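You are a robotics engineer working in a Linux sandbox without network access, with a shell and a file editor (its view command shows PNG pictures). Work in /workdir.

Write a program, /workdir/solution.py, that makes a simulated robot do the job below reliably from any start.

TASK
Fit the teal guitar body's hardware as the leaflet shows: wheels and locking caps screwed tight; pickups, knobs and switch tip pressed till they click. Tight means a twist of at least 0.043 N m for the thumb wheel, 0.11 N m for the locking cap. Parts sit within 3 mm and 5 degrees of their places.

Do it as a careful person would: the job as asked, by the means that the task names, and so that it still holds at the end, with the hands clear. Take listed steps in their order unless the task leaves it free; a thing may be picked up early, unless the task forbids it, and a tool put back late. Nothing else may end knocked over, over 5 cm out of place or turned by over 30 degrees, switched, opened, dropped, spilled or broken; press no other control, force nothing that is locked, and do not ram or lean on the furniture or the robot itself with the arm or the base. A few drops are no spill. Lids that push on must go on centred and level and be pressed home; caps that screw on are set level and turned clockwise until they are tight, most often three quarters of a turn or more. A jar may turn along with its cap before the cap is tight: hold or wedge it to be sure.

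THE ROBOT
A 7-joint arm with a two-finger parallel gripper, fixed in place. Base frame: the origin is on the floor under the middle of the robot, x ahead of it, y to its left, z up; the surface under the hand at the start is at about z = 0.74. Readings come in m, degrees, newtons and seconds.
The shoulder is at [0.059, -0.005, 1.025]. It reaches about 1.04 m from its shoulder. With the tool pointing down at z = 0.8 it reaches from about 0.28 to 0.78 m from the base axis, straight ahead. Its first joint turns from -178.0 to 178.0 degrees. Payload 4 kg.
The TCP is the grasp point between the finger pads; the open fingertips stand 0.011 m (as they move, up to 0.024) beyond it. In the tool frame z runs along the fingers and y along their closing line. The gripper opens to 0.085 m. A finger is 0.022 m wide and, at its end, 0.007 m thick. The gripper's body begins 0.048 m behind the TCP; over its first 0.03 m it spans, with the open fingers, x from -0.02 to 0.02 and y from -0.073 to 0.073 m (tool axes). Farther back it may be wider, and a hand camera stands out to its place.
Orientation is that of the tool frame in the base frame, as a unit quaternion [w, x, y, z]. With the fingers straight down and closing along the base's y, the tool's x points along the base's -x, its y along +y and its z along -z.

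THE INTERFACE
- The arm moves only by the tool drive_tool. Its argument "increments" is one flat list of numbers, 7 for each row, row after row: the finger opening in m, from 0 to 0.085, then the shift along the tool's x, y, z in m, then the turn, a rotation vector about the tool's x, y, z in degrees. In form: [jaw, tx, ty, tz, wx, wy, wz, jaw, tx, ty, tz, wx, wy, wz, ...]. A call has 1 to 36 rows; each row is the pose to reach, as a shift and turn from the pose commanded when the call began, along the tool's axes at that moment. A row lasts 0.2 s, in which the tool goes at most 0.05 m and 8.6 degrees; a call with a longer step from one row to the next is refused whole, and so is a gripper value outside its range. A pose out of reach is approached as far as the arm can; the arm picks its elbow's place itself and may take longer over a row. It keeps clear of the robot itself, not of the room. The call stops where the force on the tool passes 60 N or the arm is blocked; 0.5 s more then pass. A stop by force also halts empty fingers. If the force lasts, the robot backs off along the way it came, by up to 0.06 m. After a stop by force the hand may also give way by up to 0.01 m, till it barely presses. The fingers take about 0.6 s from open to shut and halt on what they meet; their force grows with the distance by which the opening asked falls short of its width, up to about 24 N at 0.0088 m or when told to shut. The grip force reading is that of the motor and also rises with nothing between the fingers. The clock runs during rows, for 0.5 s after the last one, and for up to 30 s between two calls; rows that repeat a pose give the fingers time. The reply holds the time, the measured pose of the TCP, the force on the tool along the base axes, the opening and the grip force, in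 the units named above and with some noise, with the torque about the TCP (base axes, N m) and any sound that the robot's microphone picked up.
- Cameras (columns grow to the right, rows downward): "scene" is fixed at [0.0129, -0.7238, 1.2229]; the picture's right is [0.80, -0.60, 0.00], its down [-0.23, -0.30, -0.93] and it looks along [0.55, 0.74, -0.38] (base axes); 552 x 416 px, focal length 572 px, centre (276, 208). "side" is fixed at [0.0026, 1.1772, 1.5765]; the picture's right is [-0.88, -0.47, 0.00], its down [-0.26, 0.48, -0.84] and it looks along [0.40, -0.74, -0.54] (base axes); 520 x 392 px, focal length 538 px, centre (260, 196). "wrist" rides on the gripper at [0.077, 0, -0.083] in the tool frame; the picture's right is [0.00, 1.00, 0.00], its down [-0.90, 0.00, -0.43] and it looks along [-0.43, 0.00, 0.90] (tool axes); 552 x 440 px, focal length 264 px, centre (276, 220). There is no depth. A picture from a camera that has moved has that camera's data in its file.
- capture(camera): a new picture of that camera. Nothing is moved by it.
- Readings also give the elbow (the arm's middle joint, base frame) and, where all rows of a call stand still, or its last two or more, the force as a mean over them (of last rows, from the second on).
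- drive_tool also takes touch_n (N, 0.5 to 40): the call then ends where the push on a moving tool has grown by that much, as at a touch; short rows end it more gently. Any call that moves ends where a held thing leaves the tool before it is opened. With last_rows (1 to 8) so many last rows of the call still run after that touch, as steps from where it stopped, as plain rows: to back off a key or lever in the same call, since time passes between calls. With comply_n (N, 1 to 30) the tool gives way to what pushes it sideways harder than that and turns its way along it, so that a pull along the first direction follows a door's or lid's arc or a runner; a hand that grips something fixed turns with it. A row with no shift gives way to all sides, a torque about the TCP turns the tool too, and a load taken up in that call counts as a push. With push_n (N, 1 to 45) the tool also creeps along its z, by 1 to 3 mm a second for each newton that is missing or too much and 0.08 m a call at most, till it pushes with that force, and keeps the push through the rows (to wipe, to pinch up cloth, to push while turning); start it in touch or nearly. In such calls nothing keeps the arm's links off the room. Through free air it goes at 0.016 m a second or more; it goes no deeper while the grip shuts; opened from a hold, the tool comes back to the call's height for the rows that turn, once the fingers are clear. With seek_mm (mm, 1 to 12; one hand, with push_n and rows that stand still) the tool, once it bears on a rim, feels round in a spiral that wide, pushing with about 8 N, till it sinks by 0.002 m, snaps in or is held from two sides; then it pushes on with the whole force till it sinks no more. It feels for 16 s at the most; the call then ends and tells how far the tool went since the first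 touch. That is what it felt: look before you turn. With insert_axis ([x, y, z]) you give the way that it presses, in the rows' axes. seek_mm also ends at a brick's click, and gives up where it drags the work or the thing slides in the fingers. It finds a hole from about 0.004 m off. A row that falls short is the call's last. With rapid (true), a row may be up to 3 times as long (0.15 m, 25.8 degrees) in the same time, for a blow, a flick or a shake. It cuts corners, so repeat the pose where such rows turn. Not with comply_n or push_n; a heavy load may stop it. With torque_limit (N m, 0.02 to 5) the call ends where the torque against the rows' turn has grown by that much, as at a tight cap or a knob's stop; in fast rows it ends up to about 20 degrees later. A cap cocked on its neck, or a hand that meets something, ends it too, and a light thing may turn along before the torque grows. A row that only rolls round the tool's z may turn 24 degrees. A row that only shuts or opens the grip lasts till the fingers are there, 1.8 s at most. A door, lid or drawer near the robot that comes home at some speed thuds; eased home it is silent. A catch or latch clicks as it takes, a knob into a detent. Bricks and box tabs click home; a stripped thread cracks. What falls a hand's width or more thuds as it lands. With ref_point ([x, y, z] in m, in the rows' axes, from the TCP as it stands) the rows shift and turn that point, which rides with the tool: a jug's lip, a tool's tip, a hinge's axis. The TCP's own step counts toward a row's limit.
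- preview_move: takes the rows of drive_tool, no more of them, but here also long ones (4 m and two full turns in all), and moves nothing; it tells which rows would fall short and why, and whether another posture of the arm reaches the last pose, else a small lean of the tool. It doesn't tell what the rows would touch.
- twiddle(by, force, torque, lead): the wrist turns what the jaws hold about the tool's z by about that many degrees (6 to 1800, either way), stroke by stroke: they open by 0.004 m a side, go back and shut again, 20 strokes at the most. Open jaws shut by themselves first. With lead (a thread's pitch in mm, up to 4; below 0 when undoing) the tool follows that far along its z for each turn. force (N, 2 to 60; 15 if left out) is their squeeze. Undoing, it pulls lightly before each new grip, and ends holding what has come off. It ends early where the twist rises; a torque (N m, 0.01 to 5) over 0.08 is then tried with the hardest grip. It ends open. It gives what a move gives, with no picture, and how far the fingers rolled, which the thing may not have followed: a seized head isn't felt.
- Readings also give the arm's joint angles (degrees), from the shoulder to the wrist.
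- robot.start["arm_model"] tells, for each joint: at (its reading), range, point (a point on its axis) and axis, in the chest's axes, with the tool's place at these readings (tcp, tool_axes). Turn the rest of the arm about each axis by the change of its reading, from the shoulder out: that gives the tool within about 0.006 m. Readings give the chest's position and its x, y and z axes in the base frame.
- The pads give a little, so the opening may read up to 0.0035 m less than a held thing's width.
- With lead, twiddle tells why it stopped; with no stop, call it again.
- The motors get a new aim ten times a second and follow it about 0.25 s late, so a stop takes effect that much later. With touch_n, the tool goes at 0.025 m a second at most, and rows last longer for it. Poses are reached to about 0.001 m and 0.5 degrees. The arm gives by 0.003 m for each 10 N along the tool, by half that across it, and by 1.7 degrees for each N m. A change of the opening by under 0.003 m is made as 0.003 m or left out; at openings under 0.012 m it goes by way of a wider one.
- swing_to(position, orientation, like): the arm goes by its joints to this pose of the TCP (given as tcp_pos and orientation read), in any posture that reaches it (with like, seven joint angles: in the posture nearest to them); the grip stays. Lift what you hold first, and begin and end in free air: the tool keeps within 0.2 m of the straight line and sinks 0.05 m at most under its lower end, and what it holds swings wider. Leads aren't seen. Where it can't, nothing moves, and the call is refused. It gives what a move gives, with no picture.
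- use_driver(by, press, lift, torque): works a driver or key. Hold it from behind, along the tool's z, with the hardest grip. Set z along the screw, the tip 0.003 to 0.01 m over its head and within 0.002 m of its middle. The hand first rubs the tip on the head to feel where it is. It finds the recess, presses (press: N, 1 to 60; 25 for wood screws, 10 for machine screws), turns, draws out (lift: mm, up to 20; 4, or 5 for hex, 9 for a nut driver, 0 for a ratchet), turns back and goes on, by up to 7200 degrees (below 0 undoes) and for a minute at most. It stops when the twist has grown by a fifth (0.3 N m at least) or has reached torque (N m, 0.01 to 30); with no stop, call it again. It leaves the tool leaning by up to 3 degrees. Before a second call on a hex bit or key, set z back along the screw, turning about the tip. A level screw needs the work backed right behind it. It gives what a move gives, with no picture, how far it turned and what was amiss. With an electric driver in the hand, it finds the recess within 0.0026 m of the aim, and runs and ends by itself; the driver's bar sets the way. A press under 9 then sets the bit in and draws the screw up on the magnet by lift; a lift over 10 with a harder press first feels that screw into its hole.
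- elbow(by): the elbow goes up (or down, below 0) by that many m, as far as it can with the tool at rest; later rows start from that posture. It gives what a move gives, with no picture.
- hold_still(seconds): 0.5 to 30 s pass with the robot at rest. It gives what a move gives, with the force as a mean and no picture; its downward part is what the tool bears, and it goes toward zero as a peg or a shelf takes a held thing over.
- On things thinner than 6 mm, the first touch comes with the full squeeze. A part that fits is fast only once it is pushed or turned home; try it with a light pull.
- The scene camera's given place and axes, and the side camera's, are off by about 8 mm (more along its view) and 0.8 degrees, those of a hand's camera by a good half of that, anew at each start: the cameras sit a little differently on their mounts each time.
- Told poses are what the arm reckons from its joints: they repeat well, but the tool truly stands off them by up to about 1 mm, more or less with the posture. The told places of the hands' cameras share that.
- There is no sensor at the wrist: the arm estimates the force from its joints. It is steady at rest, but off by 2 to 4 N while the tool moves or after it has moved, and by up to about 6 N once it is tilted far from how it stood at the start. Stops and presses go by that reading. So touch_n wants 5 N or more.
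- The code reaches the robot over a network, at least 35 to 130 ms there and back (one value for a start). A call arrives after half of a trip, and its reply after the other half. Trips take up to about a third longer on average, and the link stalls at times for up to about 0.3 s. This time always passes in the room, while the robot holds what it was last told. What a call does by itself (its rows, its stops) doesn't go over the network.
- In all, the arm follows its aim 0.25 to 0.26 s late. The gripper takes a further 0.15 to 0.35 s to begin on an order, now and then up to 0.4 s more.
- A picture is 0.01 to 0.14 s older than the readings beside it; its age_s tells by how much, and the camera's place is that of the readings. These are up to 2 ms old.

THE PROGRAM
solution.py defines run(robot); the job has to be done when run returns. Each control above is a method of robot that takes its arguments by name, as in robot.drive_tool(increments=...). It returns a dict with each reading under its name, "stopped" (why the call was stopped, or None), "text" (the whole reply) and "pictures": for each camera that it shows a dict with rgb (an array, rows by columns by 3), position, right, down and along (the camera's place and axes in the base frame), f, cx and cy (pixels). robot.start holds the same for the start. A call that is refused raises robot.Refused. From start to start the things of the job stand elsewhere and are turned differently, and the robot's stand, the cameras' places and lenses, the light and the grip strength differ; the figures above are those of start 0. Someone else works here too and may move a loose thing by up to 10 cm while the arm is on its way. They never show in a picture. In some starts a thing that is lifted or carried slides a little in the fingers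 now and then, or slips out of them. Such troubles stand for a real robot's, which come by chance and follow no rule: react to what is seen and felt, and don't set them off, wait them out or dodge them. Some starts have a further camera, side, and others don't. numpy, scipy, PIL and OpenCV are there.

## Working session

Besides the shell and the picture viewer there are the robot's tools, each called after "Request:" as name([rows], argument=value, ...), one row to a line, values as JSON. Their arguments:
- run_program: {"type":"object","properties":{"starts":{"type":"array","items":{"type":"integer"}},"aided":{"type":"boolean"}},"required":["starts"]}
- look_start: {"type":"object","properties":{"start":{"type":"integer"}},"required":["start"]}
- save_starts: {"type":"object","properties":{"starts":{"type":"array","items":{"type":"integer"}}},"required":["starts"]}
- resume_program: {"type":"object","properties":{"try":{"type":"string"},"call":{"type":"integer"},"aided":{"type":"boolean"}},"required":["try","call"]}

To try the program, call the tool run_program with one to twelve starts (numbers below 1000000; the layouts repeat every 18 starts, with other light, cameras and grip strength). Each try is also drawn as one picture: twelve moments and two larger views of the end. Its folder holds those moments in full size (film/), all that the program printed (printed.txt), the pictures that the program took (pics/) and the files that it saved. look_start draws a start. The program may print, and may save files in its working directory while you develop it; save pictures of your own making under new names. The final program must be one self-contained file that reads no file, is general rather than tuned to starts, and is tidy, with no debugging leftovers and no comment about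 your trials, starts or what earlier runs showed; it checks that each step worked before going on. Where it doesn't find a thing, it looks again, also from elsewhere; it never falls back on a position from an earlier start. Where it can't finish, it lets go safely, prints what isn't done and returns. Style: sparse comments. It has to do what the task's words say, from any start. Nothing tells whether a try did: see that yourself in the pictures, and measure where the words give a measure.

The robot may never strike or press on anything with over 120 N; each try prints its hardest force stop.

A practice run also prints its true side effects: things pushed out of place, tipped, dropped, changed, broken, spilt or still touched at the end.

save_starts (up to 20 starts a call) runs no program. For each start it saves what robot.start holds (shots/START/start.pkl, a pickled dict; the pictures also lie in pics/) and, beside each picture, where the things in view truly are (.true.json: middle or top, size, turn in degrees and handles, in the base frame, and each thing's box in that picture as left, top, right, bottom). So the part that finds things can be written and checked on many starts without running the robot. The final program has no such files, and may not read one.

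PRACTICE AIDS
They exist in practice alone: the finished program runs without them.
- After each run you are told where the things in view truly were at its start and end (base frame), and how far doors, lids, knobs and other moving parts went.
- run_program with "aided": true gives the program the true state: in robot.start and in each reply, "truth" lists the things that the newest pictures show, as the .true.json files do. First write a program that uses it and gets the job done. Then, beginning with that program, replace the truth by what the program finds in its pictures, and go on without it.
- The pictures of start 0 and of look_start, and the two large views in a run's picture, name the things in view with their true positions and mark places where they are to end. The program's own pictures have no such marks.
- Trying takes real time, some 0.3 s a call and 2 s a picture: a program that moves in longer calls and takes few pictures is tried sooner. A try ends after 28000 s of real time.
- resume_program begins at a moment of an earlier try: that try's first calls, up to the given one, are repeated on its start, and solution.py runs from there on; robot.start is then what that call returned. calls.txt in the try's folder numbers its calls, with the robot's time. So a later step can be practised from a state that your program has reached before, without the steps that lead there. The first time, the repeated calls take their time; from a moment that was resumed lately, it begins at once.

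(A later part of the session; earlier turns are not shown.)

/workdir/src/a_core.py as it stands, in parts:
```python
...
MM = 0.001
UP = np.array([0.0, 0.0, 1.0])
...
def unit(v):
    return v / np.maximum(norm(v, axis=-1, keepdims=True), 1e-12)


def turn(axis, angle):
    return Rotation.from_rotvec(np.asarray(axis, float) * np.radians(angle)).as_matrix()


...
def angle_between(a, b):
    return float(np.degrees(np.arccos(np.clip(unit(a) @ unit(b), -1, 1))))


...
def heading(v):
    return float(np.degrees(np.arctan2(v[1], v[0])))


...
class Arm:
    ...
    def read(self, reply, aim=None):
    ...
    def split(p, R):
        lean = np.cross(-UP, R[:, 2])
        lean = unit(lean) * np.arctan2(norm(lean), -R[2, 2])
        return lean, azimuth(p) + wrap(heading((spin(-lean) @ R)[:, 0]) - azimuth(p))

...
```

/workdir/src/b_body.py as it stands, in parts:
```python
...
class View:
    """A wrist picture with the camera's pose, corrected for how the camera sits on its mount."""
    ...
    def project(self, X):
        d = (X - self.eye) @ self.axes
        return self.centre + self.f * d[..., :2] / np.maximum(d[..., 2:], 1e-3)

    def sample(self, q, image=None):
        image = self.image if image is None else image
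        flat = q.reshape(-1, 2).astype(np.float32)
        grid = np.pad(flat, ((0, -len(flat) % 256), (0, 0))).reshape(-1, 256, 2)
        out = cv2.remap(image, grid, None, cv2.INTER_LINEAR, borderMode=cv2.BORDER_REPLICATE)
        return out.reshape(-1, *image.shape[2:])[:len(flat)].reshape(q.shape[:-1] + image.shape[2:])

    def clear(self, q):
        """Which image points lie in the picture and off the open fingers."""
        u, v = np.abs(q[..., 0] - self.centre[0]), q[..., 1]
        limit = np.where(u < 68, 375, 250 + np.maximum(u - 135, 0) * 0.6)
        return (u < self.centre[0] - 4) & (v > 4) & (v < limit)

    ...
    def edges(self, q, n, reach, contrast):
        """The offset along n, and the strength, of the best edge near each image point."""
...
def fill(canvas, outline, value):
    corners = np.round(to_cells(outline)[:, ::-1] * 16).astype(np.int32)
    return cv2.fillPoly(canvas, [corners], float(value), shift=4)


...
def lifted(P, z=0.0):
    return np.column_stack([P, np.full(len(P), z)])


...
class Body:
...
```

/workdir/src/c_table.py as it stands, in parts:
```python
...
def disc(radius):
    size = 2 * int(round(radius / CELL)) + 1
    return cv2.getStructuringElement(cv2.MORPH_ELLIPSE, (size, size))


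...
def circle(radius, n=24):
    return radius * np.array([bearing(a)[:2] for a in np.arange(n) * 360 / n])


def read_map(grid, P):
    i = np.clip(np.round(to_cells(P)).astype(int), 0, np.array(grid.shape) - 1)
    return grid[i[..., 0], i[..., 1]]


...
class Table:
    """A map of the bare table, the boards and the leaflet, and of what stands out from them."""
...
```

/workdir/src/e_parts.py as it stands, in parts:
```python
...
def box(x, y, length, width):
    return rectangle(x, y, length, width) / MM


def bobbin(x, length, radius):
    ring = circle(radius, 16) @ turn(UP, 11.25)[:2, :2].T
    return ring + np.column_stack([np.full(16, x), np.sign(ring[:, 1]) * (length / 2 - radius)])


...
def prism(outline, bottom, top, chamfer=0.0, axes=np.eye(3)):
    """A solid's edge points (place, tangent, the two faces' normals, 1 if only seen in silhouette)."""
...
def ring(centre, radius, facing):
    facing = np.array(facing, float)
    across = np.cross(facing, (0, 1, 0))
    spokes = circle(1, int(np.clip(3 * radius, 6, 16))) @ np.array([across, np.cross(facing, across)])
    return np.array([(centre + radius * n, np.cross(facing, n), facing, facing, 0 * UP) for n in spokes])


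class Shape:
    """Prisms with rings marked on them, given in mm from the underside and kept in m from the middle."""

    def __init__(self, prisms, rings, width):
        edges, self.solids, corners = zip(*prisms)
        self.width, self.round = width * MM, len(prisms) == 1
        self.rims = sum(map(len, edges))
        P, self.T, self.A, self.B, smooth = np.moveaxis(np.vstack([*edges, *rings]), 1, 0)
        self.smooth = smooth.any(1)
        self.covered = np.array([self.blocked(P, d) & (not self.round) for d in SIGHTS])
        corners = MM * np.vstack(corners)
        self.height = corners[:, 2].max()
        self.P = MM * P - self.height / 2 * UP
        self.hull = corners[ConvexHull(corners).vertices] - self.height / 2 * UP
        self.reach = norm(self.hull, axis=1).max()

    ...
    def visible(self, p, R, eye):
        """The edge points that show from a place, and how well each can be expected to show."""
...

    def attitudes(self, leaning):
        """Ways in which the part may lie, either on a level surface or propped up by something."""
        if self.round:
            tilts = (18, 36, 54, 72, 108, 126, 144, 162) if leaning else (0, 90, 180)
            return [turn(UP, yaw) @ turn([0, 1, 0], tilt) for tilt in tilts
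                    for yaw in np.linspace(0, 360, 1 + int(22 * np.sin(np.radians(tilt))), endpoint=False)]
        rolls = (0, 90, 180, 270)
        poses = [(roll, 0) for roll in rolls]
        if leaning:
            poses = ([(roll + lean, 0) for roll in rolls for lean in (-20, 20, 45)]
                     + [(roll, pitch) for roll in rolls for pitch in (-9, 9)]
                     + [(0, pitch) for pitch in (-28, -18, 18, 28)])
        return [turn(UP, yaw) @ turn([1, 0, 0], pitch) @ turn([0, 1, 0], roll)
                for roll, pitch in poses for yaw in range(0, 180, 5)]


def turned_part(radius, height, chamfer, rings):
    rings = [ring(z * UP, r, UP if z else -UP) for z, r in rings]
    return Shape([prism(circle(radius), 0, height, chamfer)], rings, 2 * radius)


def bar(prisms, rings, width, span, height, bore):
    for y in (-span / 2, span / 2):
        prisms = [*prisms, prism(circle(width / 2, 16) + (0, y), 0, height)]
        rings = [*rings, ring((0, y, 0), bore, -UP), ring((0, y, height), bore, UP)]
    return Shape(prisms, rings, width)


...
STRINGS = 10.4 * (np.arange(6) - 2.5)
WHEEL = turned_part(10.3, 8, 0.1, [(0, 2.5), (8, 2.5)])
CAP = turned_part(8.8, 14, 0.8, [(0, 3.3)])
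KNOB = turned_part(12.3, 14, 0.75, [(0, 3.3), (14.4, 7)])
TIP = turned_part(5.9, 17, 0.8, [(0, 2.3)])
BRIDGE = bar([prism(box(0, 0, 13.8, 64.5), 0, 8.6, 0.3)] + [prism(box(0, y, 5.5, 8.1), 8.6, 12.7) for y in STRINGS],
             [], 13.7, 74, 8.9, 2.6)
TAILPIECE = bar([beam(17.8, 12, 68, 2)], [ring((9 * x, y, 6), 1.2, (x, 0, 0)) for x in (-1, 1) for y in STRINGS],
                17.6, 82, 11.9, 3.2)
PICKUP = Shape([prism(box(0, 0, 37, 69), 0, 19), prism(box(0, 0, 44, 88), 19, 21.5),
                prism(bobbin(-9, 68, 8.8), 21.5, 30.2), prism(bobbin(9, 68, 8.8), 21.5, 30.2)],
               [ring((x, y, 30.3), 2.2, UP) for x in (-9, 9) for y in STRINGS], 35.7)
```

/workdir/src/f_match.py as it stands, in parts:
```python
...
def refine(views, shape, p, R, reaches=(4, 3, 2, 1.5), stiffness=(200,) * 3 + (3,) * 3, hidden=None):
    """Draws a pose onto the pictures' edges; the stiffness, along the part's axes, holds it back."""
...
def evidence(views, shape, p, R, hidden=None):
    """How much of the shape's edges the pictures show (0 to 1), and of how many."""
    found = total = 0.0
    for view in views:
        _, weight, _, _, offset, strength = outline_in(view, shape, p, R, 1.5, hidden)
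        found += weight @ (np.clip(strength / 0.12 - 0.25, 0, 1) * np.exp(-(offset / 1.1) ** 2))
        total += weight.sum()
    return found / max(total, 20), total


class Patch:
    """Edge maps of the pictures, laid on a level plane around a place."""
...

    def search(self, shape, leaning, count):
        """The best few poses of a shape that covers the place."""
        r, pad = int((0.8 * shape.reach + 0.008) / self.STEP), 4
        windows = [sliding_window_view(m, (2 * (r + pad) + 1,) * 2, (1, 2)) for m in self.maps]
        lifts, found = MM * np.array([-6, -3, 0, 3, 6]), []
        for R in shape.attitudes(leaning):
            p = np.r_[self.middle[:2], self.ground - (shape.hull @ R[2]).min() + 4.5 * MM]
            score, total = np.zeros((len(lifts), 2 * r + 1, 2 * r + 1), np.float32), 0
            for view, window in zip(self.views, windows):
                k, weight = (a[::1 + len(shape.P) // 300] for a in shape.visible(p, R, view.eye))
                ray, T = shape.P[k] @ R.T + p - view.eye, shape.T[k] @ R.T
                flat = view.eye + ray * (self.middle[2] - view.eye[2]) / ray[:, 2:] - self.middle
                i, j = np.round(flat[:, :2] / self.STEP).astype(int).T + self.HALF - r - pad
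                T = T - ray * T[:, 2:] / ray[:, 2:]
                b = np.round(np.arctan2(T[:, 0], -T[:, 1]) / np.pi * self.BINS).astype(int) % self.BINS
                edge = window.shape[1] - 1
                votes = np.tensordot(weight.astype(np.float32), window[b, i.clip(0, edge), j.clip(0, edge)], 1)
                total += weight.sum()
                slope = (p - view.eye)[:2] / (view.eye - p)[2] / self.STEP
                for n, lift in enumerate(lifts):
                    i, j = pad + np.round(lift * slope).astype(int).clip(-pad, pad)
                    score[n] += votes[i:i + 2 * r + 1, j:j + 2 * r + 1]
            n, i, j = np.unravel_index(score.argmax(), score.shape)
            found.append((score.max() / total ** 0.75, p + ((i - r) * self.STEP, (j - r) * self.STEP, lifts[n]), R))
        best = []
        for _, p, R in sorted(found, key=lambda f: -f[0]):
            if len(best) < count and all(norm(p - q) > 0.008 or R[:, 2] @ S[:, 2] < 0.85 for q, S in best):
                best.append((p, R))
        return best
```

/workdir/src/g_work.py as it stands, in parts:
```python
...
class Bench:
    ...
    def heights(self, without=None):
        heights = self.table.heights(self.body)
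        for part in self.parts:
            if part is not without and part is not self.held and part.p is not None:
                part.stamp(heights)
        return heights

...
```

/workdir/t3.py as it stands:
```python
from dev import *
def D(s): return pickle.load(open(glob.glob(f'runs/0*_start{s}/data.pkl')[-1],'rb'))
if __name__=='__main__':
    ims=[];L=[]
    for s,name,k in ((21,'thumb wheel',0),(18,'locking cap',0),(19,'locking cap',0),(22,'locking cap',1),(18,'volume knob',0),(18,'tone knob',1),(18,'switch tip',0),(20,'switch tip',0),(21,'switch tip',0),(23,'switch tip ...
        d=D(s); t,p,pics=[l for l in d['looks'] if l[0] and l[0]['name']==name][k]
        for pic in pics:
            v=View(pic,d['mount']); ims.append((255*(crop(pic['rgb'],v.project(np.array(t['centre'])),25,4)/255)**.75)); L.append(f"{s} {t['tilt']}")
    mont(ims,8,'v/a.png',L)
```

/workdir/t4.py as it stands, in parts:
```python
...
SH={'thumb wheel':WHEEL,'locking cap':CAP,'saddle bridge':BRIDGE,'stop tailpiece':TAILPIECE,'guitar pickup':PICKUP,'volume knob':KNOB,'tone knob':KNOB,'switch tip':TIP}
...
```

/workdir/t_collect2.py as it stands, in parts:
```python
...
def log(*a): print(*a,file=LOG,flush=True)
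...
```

```bash
cd /workdir && python3 - <<'EOF'
s=open('src/e_parts.py').read()
a=s.index('    def attitudes'); b=s.index('def turned_part')
s=s[:a]+'''    def attitudes(self, like=None):
        """Ways to lie on a level surface or, given a rough attitude, also to lean on something."""
        if self.round:
            return [turn(UP, yaw) @ turn([0, 1, 0], tilt) for tilt in range(0, 181, 18)
                    for yaw in np.linspace(0, 360, 1 + int(22 * np.sin(np.radians(tilt))), endpoint=False)]
        rolls = (0, 90, 180, 270)
        yaws, poses = range(0, 180, 6), [(roll, 0) for roll in rolls]
        if like is not None:
            yaws = heading(like[:, 1]) - 90 + np.arange(-16, 17, 4)
            poses += [(roll + lean, 0) for roll in rolls for lean in (-20, 20, 45)]
            poses += [(roll, pitch) for roll in rolls for pitch in (-10, 10)]
            poses += [(roll, pitch) for roll in (0, 180) for pitch in (-30, -20, 20, 30)]
            poses += [(roll, pitch) for roll in (-15, 15) for pitch in (-10, 10)]
        return [turn(UP, yaw) @ turn([1, 0, 0], pitch) @ turn([0, 1, 0], roll)
                for roll, pitch in poses for yaw in yaws]


'''+s[b:]
s=s.replace('''    def __init__(self, prisms, rings, width):
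        edges, self.solids, corners = zip(*prisms)
        self.width, self.round = width * MM, len(prisms) == 1
        self.rims = sum(map(len, edges))
''','''    def __init__(self, prisms, rings, width, painted=1, either_way_up=False):
        edges, self.solids, corners = zip(*prisms)
        self.width, self.round, self.either_way_up = width * MM, len(prisms) == 1, either_way_up
        self.painted = sum(map(len, edges[:painted]))
''')
s=s.replace('''def turned_part(radius, height, chamfer, rings):''','''def turned_part(radius, height, chamfer, rings, **more):''').replace("rings, 2 * radius)","rings, 2 * radius, **more)")
s=s.replace("height, bore):","height, bore, **more):").replace("return Shape(prisms, rings, width)","return Shape(prisms, rings, width, **more)")
s=s.replace("[(0, 2.5), (8, 2.5)])","[(0, 2.5), (8, 2.5)], either_way_up=True)").replace("17.6, 82, 11.9, 3.2)","17.6, 82, 11.9, 3.2, either_way_up=True)")
a=s.index('PICKUP = ')
s=s[:a]+'''PICKUP = Shape([prism(box(0, 0, 44, 88), 19, 21.5), prism(bobbin(-9, 68, 8.8), 21.5, 30.2),
                prism(bobbin(9, 68, 8.8), 21.5, 30.2), prism(box(0, 0, 37, 69), 0, 19)],
               [ring((x, y, 30.3), 2.2, UP) for x in (-9, 9) for y in STRINGS], 35.7, painted=3)

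# Ranges of warmth (log of red over blue) and of lightness against the surroundings.
BRASS, CHROME = ((0.5, 9), (0.3, 9)), ((-0.3, 0.5), (0.35, 9))
BLACK, CREAM = ((-0.4, 0.5), (0, 0.72)), ((0, 0.65), (0.78, 9))
KINDS = {"thumb wheel": (WHEEL, BRASS, 2), "saddle bridge": (BRIDGE, CHROME, 1),
         "stop tailpiece": (TAILPIECE, CHROME, 1), "locking cap": (CAP, CHROME, 2),
         "black pickup": (PICKUP, BLACK, 1), "cream pickup": (PICKUP, CREAM, 1),
         "volume knob": (KNOB, BRASS, 2), "tone knob": (KNOB, BLACK, 2), "switch tip": (TIP, CREAM, 1)}


class Part:
    def __init__(self, kind, p, R, score=1.0):
        self.kind, self.shape, self.score = kind, KINDS[kind][0], score
        self.place(p, R)

    def place(self, p, R):
        self.p, self.R = p, R * (-1, 1, -1) if self.shape.either_way_up and R[2, 2] < 0 else R

    @property
    def tilt(self):
        return angle_between(self.R[:, 2], UP)

    def corners(self):
        return self.shape.hull @ self.R.T + self.p

    def distance(self, point):
        """How far a point lies outside the part's outline, seen from above."""
        outline = cv2.convexHull((self.corners()[:, :2] / MM).astype(np.float32))
        return -MM * cv2.pointPolygonTest(outline, (point[0] / MM, point[1] / MM), True)

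    def stamp(self, heights):
        corners = self.corners()
        shape = fill(np.zeros_like(heights), corners[ConvexHull(corners[:, :2]).vertices], corners[:, 2].max())
        np.maximum(heights, shape, out=heights)
'''
open('src/e_parts.py','w').write(s)

s=open('src/f_match.py').read()
s=s.replace("return found / max(total, 20), total","return found / max(total, 12 * len(views) + 8), total")
a=s.index('    def search(')
s=s[:a]+'''    def scan(self, shape, poses, radius, count):
        """The best few of some poses, each shifted to where it fits best."""
        r, pad = int(radius / self.STEP), 7
        windows = [sliding_window_view(m, (2 * (r + pad) + 1,) * 2, (1, 2)) for m in self.maps]
        lifts, found = MM * np.arange(-9, 10, 3), []
        for p, R in poses:
            score, total = np.zeros((len(lifts), 2 * r + 1, 2 * r + 1), np.float32), 0
            for view, window in zip(self.views, windows):
                k, weight = (a[::1 + len(shape.P) // 300] for a in shape.visible(p, R, view.eye))
                ray, T = shape.P[k] @ R.T + p - view.eye, shape.T[k] @ R.T
                flat = view.eye + ray * (self.middle[2] - view.eye[2]) / ray[:, 2:] - self.middle
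                i, j = np.round(flat[:, :2] / self.STEP).astype(int).T + self.HALF - r - pad
                T = T - ray * T[:, 2:] / ray[:, 2:]
                b = np.round(np.arctan2(T[:, 0], -T[:, 1]) / np.pi * self.BINS).astype(int) % self.BINS
                edge = window.shape[1] - 1
                votes = np.tensordot(weight.astype(np.float32), window[b, i.clip(0, edge), j.clip(0, edge)], 1)
                total += weight.sum()
                slope = (p - view.eye)[:2] / (view.eye - p)[2] / self.STEP
                for n, (i, j) in enumerate(pad + np.round(lifts[:, None] * slope).astype(int).clip(-pad, pad)):
                    score[n] += votes[i:i + 2 * r + 1, j:j + 2 * r + 1]
            n, i, j = np.unravel_index(score.argmax(), score.shape)
            found.append((score.max() / total ** 0.75, p + ((i - r) * self.STEP, (j - r) * self.STEP, lifts[n]), R))
        best = []
        for _, p, R in sorted(found, key=lambda f: -f[0]):
            if len(best) < count and all(norm(p - q) > 0.008 or R[:, 2] @ S[:, 2] < 0.93 for q, S in best):
                best.append((p, R))
        return best

    def search(self, shape):
        """Likely poses of a shape that covers the place."""
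        resting = [(np.r_[self.middle[:2], self.ground - (shape.hull @ R[2]).min()], R) for R in shape.attitudes()]
        poses = self.scan(shape, resting, 0.9 * shape.reach + 0.008, 5)
        if not shape.round:
            rough = poses[:1] + [(p, R) for p, R in poses if norm(p - poses[0][0]) > 0.015][:1]
            poses = [pose for p, R in rough
                     for pose in self.scan(shape, [(p, S) for S in shape.attitudes(R)], 0.012, 4)]
        poses = [refine(self.views, shape, p, R) for p, R in poses]
        return poses + [refine(self.views, shape, p, R * (-1, 1, -1), (2, 1.5)) for p, R in poses[:2]]


def has_colour(views, shape, p, R, colour):
    tones = []
    for view in views:
        k, eye = shape.visible(p, R, view.eye)[0], unit((view.eye - p) @ R)
        k = k[(k < shape.painted) & ~shape.smooth[k]]
        P = np.vstack([(shape.P[k] - 0.002 * other[k])[(face[k] @ eye > 0.3) & (face[k] @ R[2] > 0.4)]
                       for face, other in ((shape.A, shape.B), (shape.B, shape.A))])
        q = view.project(P @ R.T + p)
        if view.clear(q).any():
            rgb = view.sample(q[view.clear(q)]) + 3
            around = np.median(view.sample(view.project(p + lifted(circle(shape.reach + 0.015)))).max(1))
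            tones.append(np.median([np.log(rgb[:, 0] / rgb[:, 2]), rgb.max(1) / around], axis=1))
    return bool(tones) and all(low < v < high for v, (low, high) in zip(np.median(tones, axis=0), colour))


def bore_shows(views, shape, p, R):
    """How much darker the middle of the underside is than its rim, or None if it is not in sight."""
    middle, seen = p - shape.height / 2 * R[:, 2], []
    for view in views:
        facing = -unit(view.eye - middle) @ R[:, 2]
        if facing > 0.25 and view.clear(view.project(middle)):
            inner, outer = (view.sample(view.project(middle + lifted(circle(r, 12)) @ R.T)).sum(1) + 15
                            for r in (0.0008, 0.37 * shape.width))
            seen.append((facing, 1 - inner.mean() / np.median(outer)))
    return np.average([s[1] for s in seen], weights=[s[0] ** 2 for s in seen]) if seen else None


def recognise(views, target, heights, kinds, known):
    """The parts of the given kinds that lie at a place, apart from those known already."""
    patch, options = Patch(views, target, float(read_map(heights, target))), []
    floor, roof = cv2.erode(heights, disc(0.0045)), cv2.dilate(heights, disc(0.0045))
    for shape in {KINDS[kind][0] for kind in kinds}:
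        for p, R in patch.search(shape):
            share, total = evidence(views, shape, p, R)
            corners = shape.hull @ R.T + p
            if (corners[:, 2] - read_map(floor, corners)).min() < -0.004:
                continue
            share -= 0.12 * ((corners[:, 2] - read_map(roof, corners)).min() > 0.004)
            options += [((share - 0.3) * total, Part(kind, p, R, share)) for kind in kinds
                        if KINDS[kind][0] is shape and share > 0.5 and has_colour(views, shape, p, R, KINDS[kind][1])]
    found = []
    for _, part in sorted(options, key=lambda option: -option[0]):
        if all(other.distance(part.p) > 0.002 and part.distance(other.p) > 0.002 for other in known + found):
            found.append(part)
    for part in found:
        if part.shape in (CAP, TIP):
            flipped = part.R * (-1, 1, -1)
            ends = [bore_shows(views, part.shape, part.p, R) for R in (part.R, flipped)]
            ends = [0.2 if end is None else end for end in ends]
            part.ends = ends
            if ends[1] > ends[0]:
                part.place(*refine(views, part.shape, part.p, flipped, (2, 1.5)))
    return found
'''
open('src/f_match.py','w').write(s)
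EOF
cat > t6.py <<'EOF'
from t4 import *
cv2.setNumThreads(1)
for s in map(int,sys.argv[1:]):
    d=D(s); body=Body(*d['body']); H=Table([View(q,d['mount']) for q in d['survey']],body).heights(body); parts=[t for t in d['truth'] if t['name'] in SH]; o=[]; t0=time.time()
    for i,(t,p0,pics) in enumerate(d['looks']):
        if len(pics)<2: continue
        vs=[View(q,d['mount']) for q in pics]; hit=False
        for f in recognise(vs,p0,H,list(KINDS),[]):
            near=[u for u in parts if u['name'].split()[-1]==f.kind.split()[-1] and ('pickup' in f.kind or u['name']==f.kind) and norm(f.p-u['centre'])<.005]
            if not near: o.append(f"FALSE({i}:{t and t['name'][-4:]}) {f.kind} {f.score:.2f} T{f.tilt:.0f}"); continue
            u=near[0]; tt=min(u['tilt'],180-u['tilt']) if f.shape.either_way_up else u['tilt']
            if t and u['centre']==t['centre']:
                hit=True; o.append(f"{f.kind[:4]} {f.score:.2f}"+(f" TILT {f.tilt:.0f}/{tt}" if abs(f.tilt-tt)>3 else '')+(f" e{np.sort(f.ends).round(1)}" if hasattr(f,'ends') and abs(f.ends[0]-f.ends[1])<.15 or f.kind=='switch tip' else ''))
        if t and not hit: o.append(f"MISS({i}) {t['name']}")
    print(s,'; '.join(o),round(time.time()-t0),flush=True)
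EOF
export OMP_NUM_THREADS=1 OPENBLAS_NUM_THREADS=1; python3 t6.py 18 19 20 21 22 > o1.txt 2>&1 & python3 t6.py 23 28 30 31 34; wait; cat o1.txt
```

```text
23 volu 0.87; stop 0.67; lock 0.80; swit 0.77 e[0.  0.3]; volu 0.80; crea 0.67; lock 0.81; thum 0.81; sadd 0.76; thum 0.83; tone 0.78; blac 0.71; tone 0.73 53
28 volu 0.85; volu 0.76; stop 0.65; swit 0.74 e[0.2 0.3]; lock 0.83; lock 0.74; crea 0.64; thum 0.93; thum 0.84; sadd 0.74; tone 0.78; blac 0.70; tone 0.80 51
30 volu 0.84; volu 0.83; lock 0.82; lock 0.85; stop 0.70; swit 0.83 e[-0.   0.3]; crea 0.71; sadd 0.76; thum 0.87; thum 0.86; blac 0.80; tone 0.73; tone 0.81 60
31 volu 0.87; volu 0.90; lock 0.85; lock 0.87; swit 0.79 e[0.  0.4]; stop 0.69; crea 0.76; blac 0.74; thum 0.90; tone 0.87; thum 0.93; tone 0.86; sadd 0.68; FALSE(17:None) switch tip 0.54 T147 59
34 lock 0.90; volu 0.87; swit 0.81 TILT 85/88 e[-0.2  0.1]; lock 0.88; stop 0.71; crea 0.73; volu 0.85; thum 0.90; thum 0.91; FALSE(9:knob) saddle bridge 0.57 T2; tone 0.85; sadd 0.79; blac 0.81; tone 0.82 51
18 volu 0.86; volu 0.90; lock 0.86; swit 0.71 e[-0.   0.2]; lock 0.87; stop 0.67; crea 0.68; sadd 0.83; thum 0.87; tone 0.83; blac 0.71; thum 0.84; tone 0.78; FALSE(14:None) cream pickup 0.54 T0 53
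19 lock 0.65; volu 0.82; swit 0.77 e[-0.   0.2]; stop 0.71; lock 0.87; crea 0.72; volu 0.86; blac 0.74; thum 0.88; tone 0.81; thum 0.86; sadd 0.77; tone 0.79 46
20 crea 0.69; volu 0.79; volu 0.79; lock 0.82; swit 0.82 e[-0.1  0.1]; lock 0.90; stop 0.75; blac 0.83; thum 0.92; thum 0.78; sadd 0.79; tone 0.72; tone 0.76; FALSE(13:None) locking cap 0.52 T82; FALSE(15:None) switch tip 0.51 T103; FALSE(15:None) locking cap 0.54 T75 60
21 crea 0.69; lock 0.85; volu 0.76; stop 0.67; lock 0.88; volu 0.85; swit 0.76 e[0.1 0.2]; thum 0.91; sadd 0.75; thum 0.85; blac 0.64; tone 0.81; tone 0.78 57
22 volu 0.77; volu 0.81; swit 0.66 e[-0.   0.2]; stop 0.65; lock 0.82; lock 0.82; crea 0.65; thum 0.88; sadd 0.75; thum 0.84; blac 0.67; tone 0.80; tone 0.80 57
```

```bash
cd /workdir && ls && wc -l src/*.py && cat src/a_core.py src/b_body.py
```

```text
ba.py
build.py
dev.py
fits.pkl
fk.py
geo1.py
geo2.pkl
geo2.py
geo3.py
geo4.py
geo5.py
hyp18.pkl
hyp19.pkl
hyp20.pkl
hyp21.pkl
hyp22.pkl
hyp23.pkl
hyp28.pkl
hyp30.pkl
hyp31.pkl
hyp34.pkl
lib0.py
mont.py
o1.txt
o2.txt
outline.npy
pics
runs
shots
showp.py
solution.py
src
start0
t1.py
t2.py
t3.py
t4.py
t5.py
t6.py
t7.py
t8.py
t_collect.py
t_collect2.py
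t_mech.py
tab.py
v
  177 src/a_core.py
  219 src/b_body.py
  154 src/c_table.py
   58 src/d_hand.py
  156 src/e_parts.py
  160 src/f_match.py
   96 src/g_work.py
 1020 total
"""Fits the guitar's hardware in the leaflet's order, seeing with the wrist camera.

Lengths are in metres unless they are multiplied by MM; angles are in degrees.
"""
import cv2
import numpy as np
from numpy.lib.stride_tricks import sliding_window_view
from numpy.linalg import norm
from scipy import ndimage
from scipy.interpolate import CubicSpline
from scipy.spatial import ConvexHull
from scipy.spatial.transform import Rotation

MM = 0.001
UP = np.array([0.0, 0.0, 1.0])
TABLE = 0.74
CRUISE = 0.87
SHOULDER = np.array([0.06, 0.0, 1.025])
UPPER_ARM, FOREARM, HAND = 0.4208, 0.3143, 0.3095
CAMERA = np.array([0.077, 0.0, -0.083])


class Trouble(Exception):
    """A step did not work."""


# ---------------------------------------------------------------- geometry

def unit(v):
    return v / np.maximum(norm(v, axis=-1, keepdims=True), 1e-12)


def turn(axis, angle):
    return Rotation.from_rotvec(np.asarray(axis, float) * np.radians(angle)).as_matrix()


def spin(vector):
    return cv2.Rodrigues(np.asarray(vector, float))[0]


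def rotvec(R):
    return Rotation.from_matrix(R).as_rotvec()


def angle_between(a, b):
    return float(np.degrees(np.arccos(np.clip(unit(a) @ unit(b), -1, 1))))


def wrap(angle, period=360):
    return (angle + period / 2) % period - period / 2


def heading(v):
    return float(np.degrees(np.arctan2(v[1], v[0])))


def bearing(angle):
    return np.array([np.cos(np.radians(angle)), np.sin(np.radians(angle)), 0.0])


def azimuth(p):
    return heading(np.asarray(p)[:2] - SHOULDER[:2])


def tool_axes(yaw, tilt=0.0):
    """Fingers down with the camera towards yaw; a tilt swings the fingers that way."""
    return turn(UP, yaw) @ turn([0, -1, 0], tilt) @ np.diag([1.0, -1.0, -1.0])


def tip_length(jaw):
    """How far the fingertips stand beyond the TCP at an opening."""
    return float(np.interp(jaw, [0, 0.012, 0.025, 0.04, 0.06, 0.085],
                           [0.024, 0.0243, 0.0239, 0.0222, 0.0186, 0.011]))


def posture(p, R):
    """Joint angles for a pose with the elbow up, or None if it is out of easy reach."""
    wrist = p - HAND * R[:, 2] - SHOULDER
    d = norm(wrist)
    if not 0.29 < d < 0.722 or wrist[0] < 0.1:
        return None
    j1 = heading(wrist)
    j4 = np.degrees(np.arccos((d * d - UPPER_ARM ** 2 - FOREARM ** 2) / (2 * UPPER_ARM * FOREARM)))
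    j2 = angle_between(wrist, UP) - np.degrees(np.arcsin(FOREARM * np.sin(np.radians(j4)) / d))
    M = (turn(UP, j1) @ turn([0, 1, 0], j2 + j4)).T @ R @ np.diag([-1.0, -1.0, 1.0])
    j6 = np.degrees(np.arccos(np.clip(M[2, 2], -1, 1)))
    j5, j7 = -heading(M[:2, 2]), -heading([-M[2, 0], M[2, 1]])
    if not 14 < j6 < 112 or abs(j5) > 125 or abs(j7) > 150:
        return None
    return [j1, j2, 0.0, j4, j5, j6, j7]


# ---------------------------------------------------------------- the arm

class Arm:
    """Moves the tool to poses in the base frame and keeps the last readings."""

    def __init__(self, robot):
        self.robot = robot
        self.jaw = 0.085
        self.read(robot.start)

    def read(self, reply, aim=None):
        self.reply = reply
        w, x, y, z = reply["orientation"]
        self.p = np.array(reply["tcp_pos"], float)
        self.R = Rotation.from_quat([x, y, z, w]).as_matrix()
        self.width = reply["grip_width"]
        self.force = np.array(reply["wrist_force"], float)
        self.stopped = reply["stopped"]
        # Rows count from the commanded pose, which the readings only scatter around.
        if aim is None or self.stopped or norm(aim[0] - self.p) > 2.5 * MM:
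            self.aim_p, self.aim_R = self.p, self.R
        else:
            self.aim_p = aim[0] + 0.2 * (self.p - aim[0])
            self.aim_R = aim[1] @ spin(0.2 * rotvec(aim[1].T @ self.R))
        return reply

    def row(self, p, R, jaw):
        shift = self.aim_R.T @ (p - self.aim_p)
        return [float(v) for v in (jaw, *shift, *np.degrees(rotvec(self.aim_R.T @ R)))]

    def drive(self, poses, **options):
        for k in range(0, len(poses), 36):
            rows = [v for p, R in poses[k:k + 36] for v in self.row(p, R, self.jaw)]
            reply = self.robot.drive_tool(increments=rows, **options)
            self.read(reply, None if "push_n" in options else poses[k:k + 36][-1])
            if self.stopped:
                break
        return self.reply

    def path(self, goals, step=0.04, swing=8.0, start=None):
        poses, (p0, R0) = [], start or (self.aim_p, self.aim_R)
        for p, R in goals:
            p = np.asarray(p, float)
            n = max(norm(p - p0) / step, np.degrees(norm(rotvec(R0.T @ R))) / swing, 1)
            poses += between(p0, R0, p, R, int(np.ceil(n)))
            p0, R0 = p, R
        return poses

    def move(self, p=None, R=None, jaw=None, step=0.04, **options):
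        if jaw is not None:
            self.jaw = float(np.clip(jaw, 0, 0.085))
        goal = (self.aim_p if p is None else p, self.aim_R if R is None else R)
        return self.drive(self.path([goal], step), **options)

    def grip(self, jaw):
        self.jaw = float(np.clip(jaw, 0, 0.085))
        return self.drive([(self.aim_p, self.aim_R)] * 3)

    def swing(self, p, R):
        x, y, z, w = Rotation.from_matrix(R).as_quat().tolist()
        self.read(self.robot.swing_to(position=[float(v) for v in p], orientation=[w, x, y, z],
                                      like=[float(v) for v in posture(p, R)]))

    def picture(self):
        return self.robot.capture(camera="wrist")["pictures"]["wrist"]


def between(p0, R0, p1, R1, n):
    """Poses from one to another; the turn about the vertical keeps the camera off the robot's side."""
    def split(p, R):
        lean = np.cross(-UP, R[:, 2])
        lean = unit(lean) * np.arctan2(norm(lean), -R[2, 2])
        return lean, azimuth(p) + wrap(heading((spin(-lean) @ R)[:, 0]) - azimuth(p))

    (lean0, yaw0), (lean1, yaw1) = split(p0, R0), split(p1, R1)
    if abs(wrap(yaw1 - yaw0)) < 30:
        yaw1 = yaw0 + wrap(yaw1 - yaw0)
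    n = max(n, int(np.ceil((abs(yaw1 - yaw0) + np.degrees(norm(lean1 - lean0))) / 8.3)))
    return [(p0 + t * (p1 - p0), spin(lean0 + t * (lean1 - lean0)) @ tool_axes(yaw0 + t * (yaw1 - yaw0)))
            for t in np.arange(1, n + 1) / n]


def camera_pose(eye, yaw, tilt):
    R = tool_axes(yaw, tilt)
    return np.asarray(eye, float) - R @ CAMERA, R
# ---------------------------------------------------------------- pictures

class View:
    """A wrist picture with the camera's pose, corrected for how the camera sits on its mount."""

    def __init__(self, picture, mount):
        self.image = picture["rgb"].astype(np.float32)
        axes = np.array([picture["right"], picture["down"], picture["along"]], float).T
        self.told = np.array(picture["position"], float), Rotation.from_matrix(axes).as_matrix()
        self.f = picture["f"]
        self.centre = np.array([picture["cx"], picture["cy"]]) - 0.5
        self.remount(mount)

    def remount(self, mount):
        self.eye = self.told[0] + self.told[1] @ mount[:3]
        self.axes = self.told[1] @ spin(mount[3:])

    def project(self, X):
        d = (X - self.eye) @ self.axes
        return self.centre + self.f * d[..., :2] / np.maximum(d[..., 2:], 1e-3)

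    def sample(self, q, image=None):
        image = self.image if image is None else image
        flat = q.reshape(-1, 2).astype(np.float32)
        grid = np.pad(flat, ((0, -len(flat) % 256), (0, 0))).reshape(-1, 256, 2)
        out = cv2.remap(image, grid, None, cv2.INTER_LINEAR, borderMode=cv2.BORDER_REPLICATE)
        return out.reshape(-1, *image.shape[2:])[:len(flat)].reshape(q.shape[:-1] + image.shape[2:])

    def clear(self, q):
        """Which image points lie in the picture and off the open fingers."""
        u, v = np.abs(q[..., 0] - self.centre[0]), q[..., 1]
        limit = np.where(u < 68, 375, 250 + np.maximum(u - 135, 0) * 0.6)
        return (u < self.centre[0] - 4) & (v > 4) & (v < limit)

    def normals(self, P, T):
        """Image points and image normals of edge points with tangents T."""
        q = self.project(P)
        t = unit(self.project(P + 1e-4 * T) - q)
        return q, np.stack([t[..., 1], -t[..., 0]], -1)

    def edges(self, q, n, reach, contrast):
        """The offset along n, and the strength, of the best edge near each image point."""
        s = np.arange(-reach - 1.5, reach + 1.51, 0.5)
        line = q[:, None] + n[:, None] * s[:, None]
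        side = np.stack([-n[:, 1], n[:, 0]], -1)[:, None]
        profile = sum(self.sample(line + k * side) for k in (-1, 0, 1)) / 3
        g, s = contrast(profile[:, 2:] - profile[:, :-2], profile), s[1:-1]
        peak = np.zeros(g.shape, bool)
        peak[:, 2:-2] = (g[:, 2:-2] >= g[:, 1:-3]) & (g[:, 2:-2] >= g[:, 3:-1])
        worth = np.sqrt(np.maximum(g, 0)) * peak * np.exp(-0.5 * (s / reach) ** 2)
        k, i = np.clip(worth.argmax(1), 2, len(s) - 3), np.arange(len(q))
        w = np.maximum(g[i[:, None], k[:, None] + np.arange(-2, 3)] - 0.5 * g[i, k, None], 0)
        return s[k] + 0.5 * (w @ np.arange(-2, 3)) / (w.sum(1) + 1e-9), g[i, k] * (worth.max(1) > 0)


def tealness(rgb):
    return (rgb[..., 1] + rgb[..., 2]) / 2 - rgb[..., 0]


def solve(residuals, prior, stiffness, rounds=4, tolerance=0.6):
    """Robust Gauss-Newton; each parameter is also drawn towards its prior with a stiffness."""
    x = np.zeros(len(prior))
    r0 = residuals(x)
    J = np.stack([(residuals(h) - r0) / 1e-5 for h in 1e-5 * np.eye(len(x))], 1)
    for _ in range(rounds):
        w = 1 / (1 + ((r0 + J @ x) / tolerance) ** 2)
        H = (J.T * w) @ J + np.diag(stiffness ** 2)
        x = np.linalg.solve(H, stiffness ** 2 * prior - (J.T * w) @ r0)
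    return x, r0 + J @ x


# The table is mapped from above on this grid.
CELL = 1.5 * MM
GRID_X, GRID_Y = np.arange(0.15, 1.05, CELL), np.arange(-0.8, 0.8, CELL)
GRID = np.stack(np.meshgrid(GRID_X, GRID_Y, indexing="ij"), -1)


def to_cells(P):
    return (np.asarray(P)[..., :2] - (GRID_X[0], GRID_Y[0])) / CELL


def fill(canvas, outline, value):
    corners = np.round(to_cells(outline)[:, ::-1] * 16).astype(np.int32)
    return cv2.fillPoly(canvas, [corners], float(value), shift=4)


def from_above(view, z):
    """The picture laid on a level plane, and where that is valid."""
    q = view.project(np.dstack([GRID, np.full(GRID.shape[:2], z)]))
    return view.sample(q), view.clear(q)


# ---------------------------------------------------------------- the guitar body

# Body frame: on its top at the middle of the rear pickup's cavity, x towards the neck.
OUTLINE = MM * np.array([
    (201.9, 34.2), (205.2, 52.2), (208.0, 67.0), (207.5, 79.0), (203.3, 96.7), (195.1, 107.8),
    (177.4, 117.9), (141.5, 125.5), (114.6, 121.6), (102.7, 118.4), (78.7, 111.4), (48.6, 101.9),
    (27.2, 104.7), (6.2, 114.1), (-11.8, 122.4), (-35.9, 133.7), (-77.7, 150.2), (-98.1, 151.9),
    (-109.3, 150.6), (-141.8, 141.7), (-156.3, 132.7), (-165.0, 125.8), (-176.4, 111.2),
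    (-185.1, 96.4), (-191.2, 81.3), (-201.6, 42.9), (-203.2, 10.0), (-203.3, -2.0),
    (-200.6, -37.9), (-198.1, -55.8), (-191.0, -79.6), (-181.0, -103.4), (-169.9, -121.4),
    (-161.7, -129.6), (-155.7, -133.7), (-147.0, -139.3), (-132.0, -146.0), (-117.2, -151.0),
    (-93.4, -155.6), (-75.6, -155.3), (-45.7, -148.1), (-27.8, -141.3), (-6.6, -129.1),
    (26.4, -107.9), (41.4, -104.5), (50.5, -104.7), (62.6, -105.4), (86.7, -110.6),
    (113.6, -119.2), (143.4, -119.0), (164.5, -113.2), (175.3, -104.2), (177.0, -101.3),
    (176.5, -92.0), (169.9, -83.7), (155.0, -72.0), (146.7, -60.2), (144.2, -50.8),
    (146.6, -44.9), (155.3, -39.5), (173.5, -37.1), (182.5, -37.8)])
BODY_HEIGHT = 42 * MM
SWITCH = (154, 84)


def rectangle(x, y, length, width):
    return MM * np.array([(x + a * length / 2, y + b * width / 2)
                          for a, b in ((1, -1), (1, 1), (-1, 1), (-1, -1))])


CAVITIES = [rectangle(0, 0, 39.6, 71.5), rectangle(92, 0, 39.6, 71.5)]
NECK_POCKET = rectangle(160, 0, 60.6, 56.3)


def lifted(P, z=0.0):
    return np.column_stack([P, np.full(len(P), z)])


def body_edges():
    """Points where the teal top ends, their outward normals, and which are on the outline."""
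    s = np.r_[0, np.cumsum(norm(np.diff(OUTLINE, axis=0), axis=1))]
    curve, s = CubicSpline(s, OUTLINE), np.arange(0.004, s[-1], 0.006)
    P, N = [lifted(curve(s))], [lifted(unit(curve(s, 1))[:, ::-1] * (1, -1))]
    for corners, sides in ((CAVITIES[0], range(4)), (CAVITIES[1], range(4)), (NECK_POCKET, (1, 2, 3))):
        for k in sides:
            a, b = corners[k - 4], corners[k - 3]
            P.append(lifted(a + np.linspace(0.1, 0.9, 12)[:, None] * (b - a)))
            N.append(lifted(np.tile(unit(b - a)[::-1] * (-1, 1), (12, 1))))
    ring = np.array([bearing(a) for a in range(0, 360, 15)])
    P.append(MM * (17.3 * ring + (*SWITCH, 1)))
    N.append(-ring)
    P = np.vstack(P)
    return P, np.vstack(N), np.arange(len(P)) < len(s)


class Body:
    POINTS, NORMALS, OUTER = body_edges()

    def __init__(self, p, R):
        self.p, self.R = p, R

    def at(self, x, y, z=0.0):
        return self.p + self.R @ (MM * np.array([x, y, z], float))

    def world(self, P):
        return lifted(P) @ self.R.T + self.p

    def sightings(self, view, reach, hidden):
        P, N = self.POINTS @ self.R.T + self.p, self.NORMALS @ self.R.T
        q, n = view.normals(P, np.cross(UP, N))
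        n *= np.sign(((view.project(P + MM * N) - q) * n).sum(1))[:, None]
        use = view.clear(q) & ~hidden(view, P) & (norm(P - view.eye, axis=1) < 0.45)
        use &= ~self.OUTER | (((view.eye - P) * N).sum(1) < 0)
        if not use.any():
            return self.POINTS[use], q[use], n[use]
        offset, strength = view.edges(q[use], n[use], reach, lambda d, _: -tealness(d))
        found = strength > 7
        return self.POINTS[use][found], (q[use] + n[use] * offset[:, None])[found], n[use][found]

    def fit(self, views, reaches, mount=None, hidden=lambda view, P: np.zeros(len(P), bool)):
        """Refines the body's pose, and the camera's mount if given; returns the share of good edges."""
        share = 0.0
        for reach in reaches:
            seen = [self.sightings(view, reach, hidden) for view in views]
            if sum(len(s[0]) for s in seen) < 30:
                return 0.0

            def residuals(x):
                R, out = spin(x[3] * UP) @ self.R, []
                for view, (P, e, n) in zip(views, seen):
                    if mount is not None:
                        view.remount(mount + x[4:])
                    out.append(((view.project(P @ R.T + self.p + x[:3]) - e) * n).sum(1))
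                return np.concatenate(out)

            prior = np.array([0, 0, TABLE + BODY_HEIGHT - self.p[2], 0])
            stiffness = np.array([10, 10, 300 if reach < 5 else 10000, 1.0])
            if mount is not None:
                prior, stiffness = np.r_[prior, -mount], np.r_[stiffness, [300] * 3, [200] * 3]
            x, r = solve(residuals, prior, stiffness, 8, max(0.4, reach / 4))
            self.p, self.R = self.p + x[:3], spin(x[3] * UP) @ self.R
            if mount is not None:
                mount += x[4:]
                for view in views:
                    view.remount(mount)
            share = float(np.mean(np.abs(r) < 1))
        return share


def find_body(views):
    """The body's rough pose from the teal patch that it makes on the table."""
    votes = np.zeros(GRID.shape[:2], np.float32)
    count = np.full(GRID.shape[:2], 1e-3, np.float32)
    for view in views:
        rgb, valid = from_above(view, TABLE + BODY_HEIGHT)
        votes += valid & (tealness(rgb) > 0.3 * rgb[..., 1] + 5)
        count += valid
    teal = cv2.morphologyEx((votes / count > 0.55).astype(np.uint8), cv2.MORPH_OPEN, np.ones((7, 7)))
    labels, found = ndimage.label(teal)
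    if not found:
        return None
    teal = ndimage.binary_fill_holes(labels == 1 + np.bincount(labels.ravel())[1:].argmax())
    moments = cv2.moments(OUTLINE.astype(np.float32))
    middle = np.array([moments["m10"], moments["m01"], 0]) / moments["m00"]
    centre = np.r_[GRID[teal].mean(0), TABLE + BODY_HEIGHT]

    def overlap(body):
        shape = fill(np.zeros(teal.shape, np.uint8), body.world(OUTLINE), 1) > 0
        return (shape & teal).sum() / (shape | teal).sum()

    best = max((Body(centre - turn(UP, a) @ middle, turn(UP, a)) for a in range(0, 360, 2)), key=overlap)
    return best if overlap(best) > 0.7 else None
```

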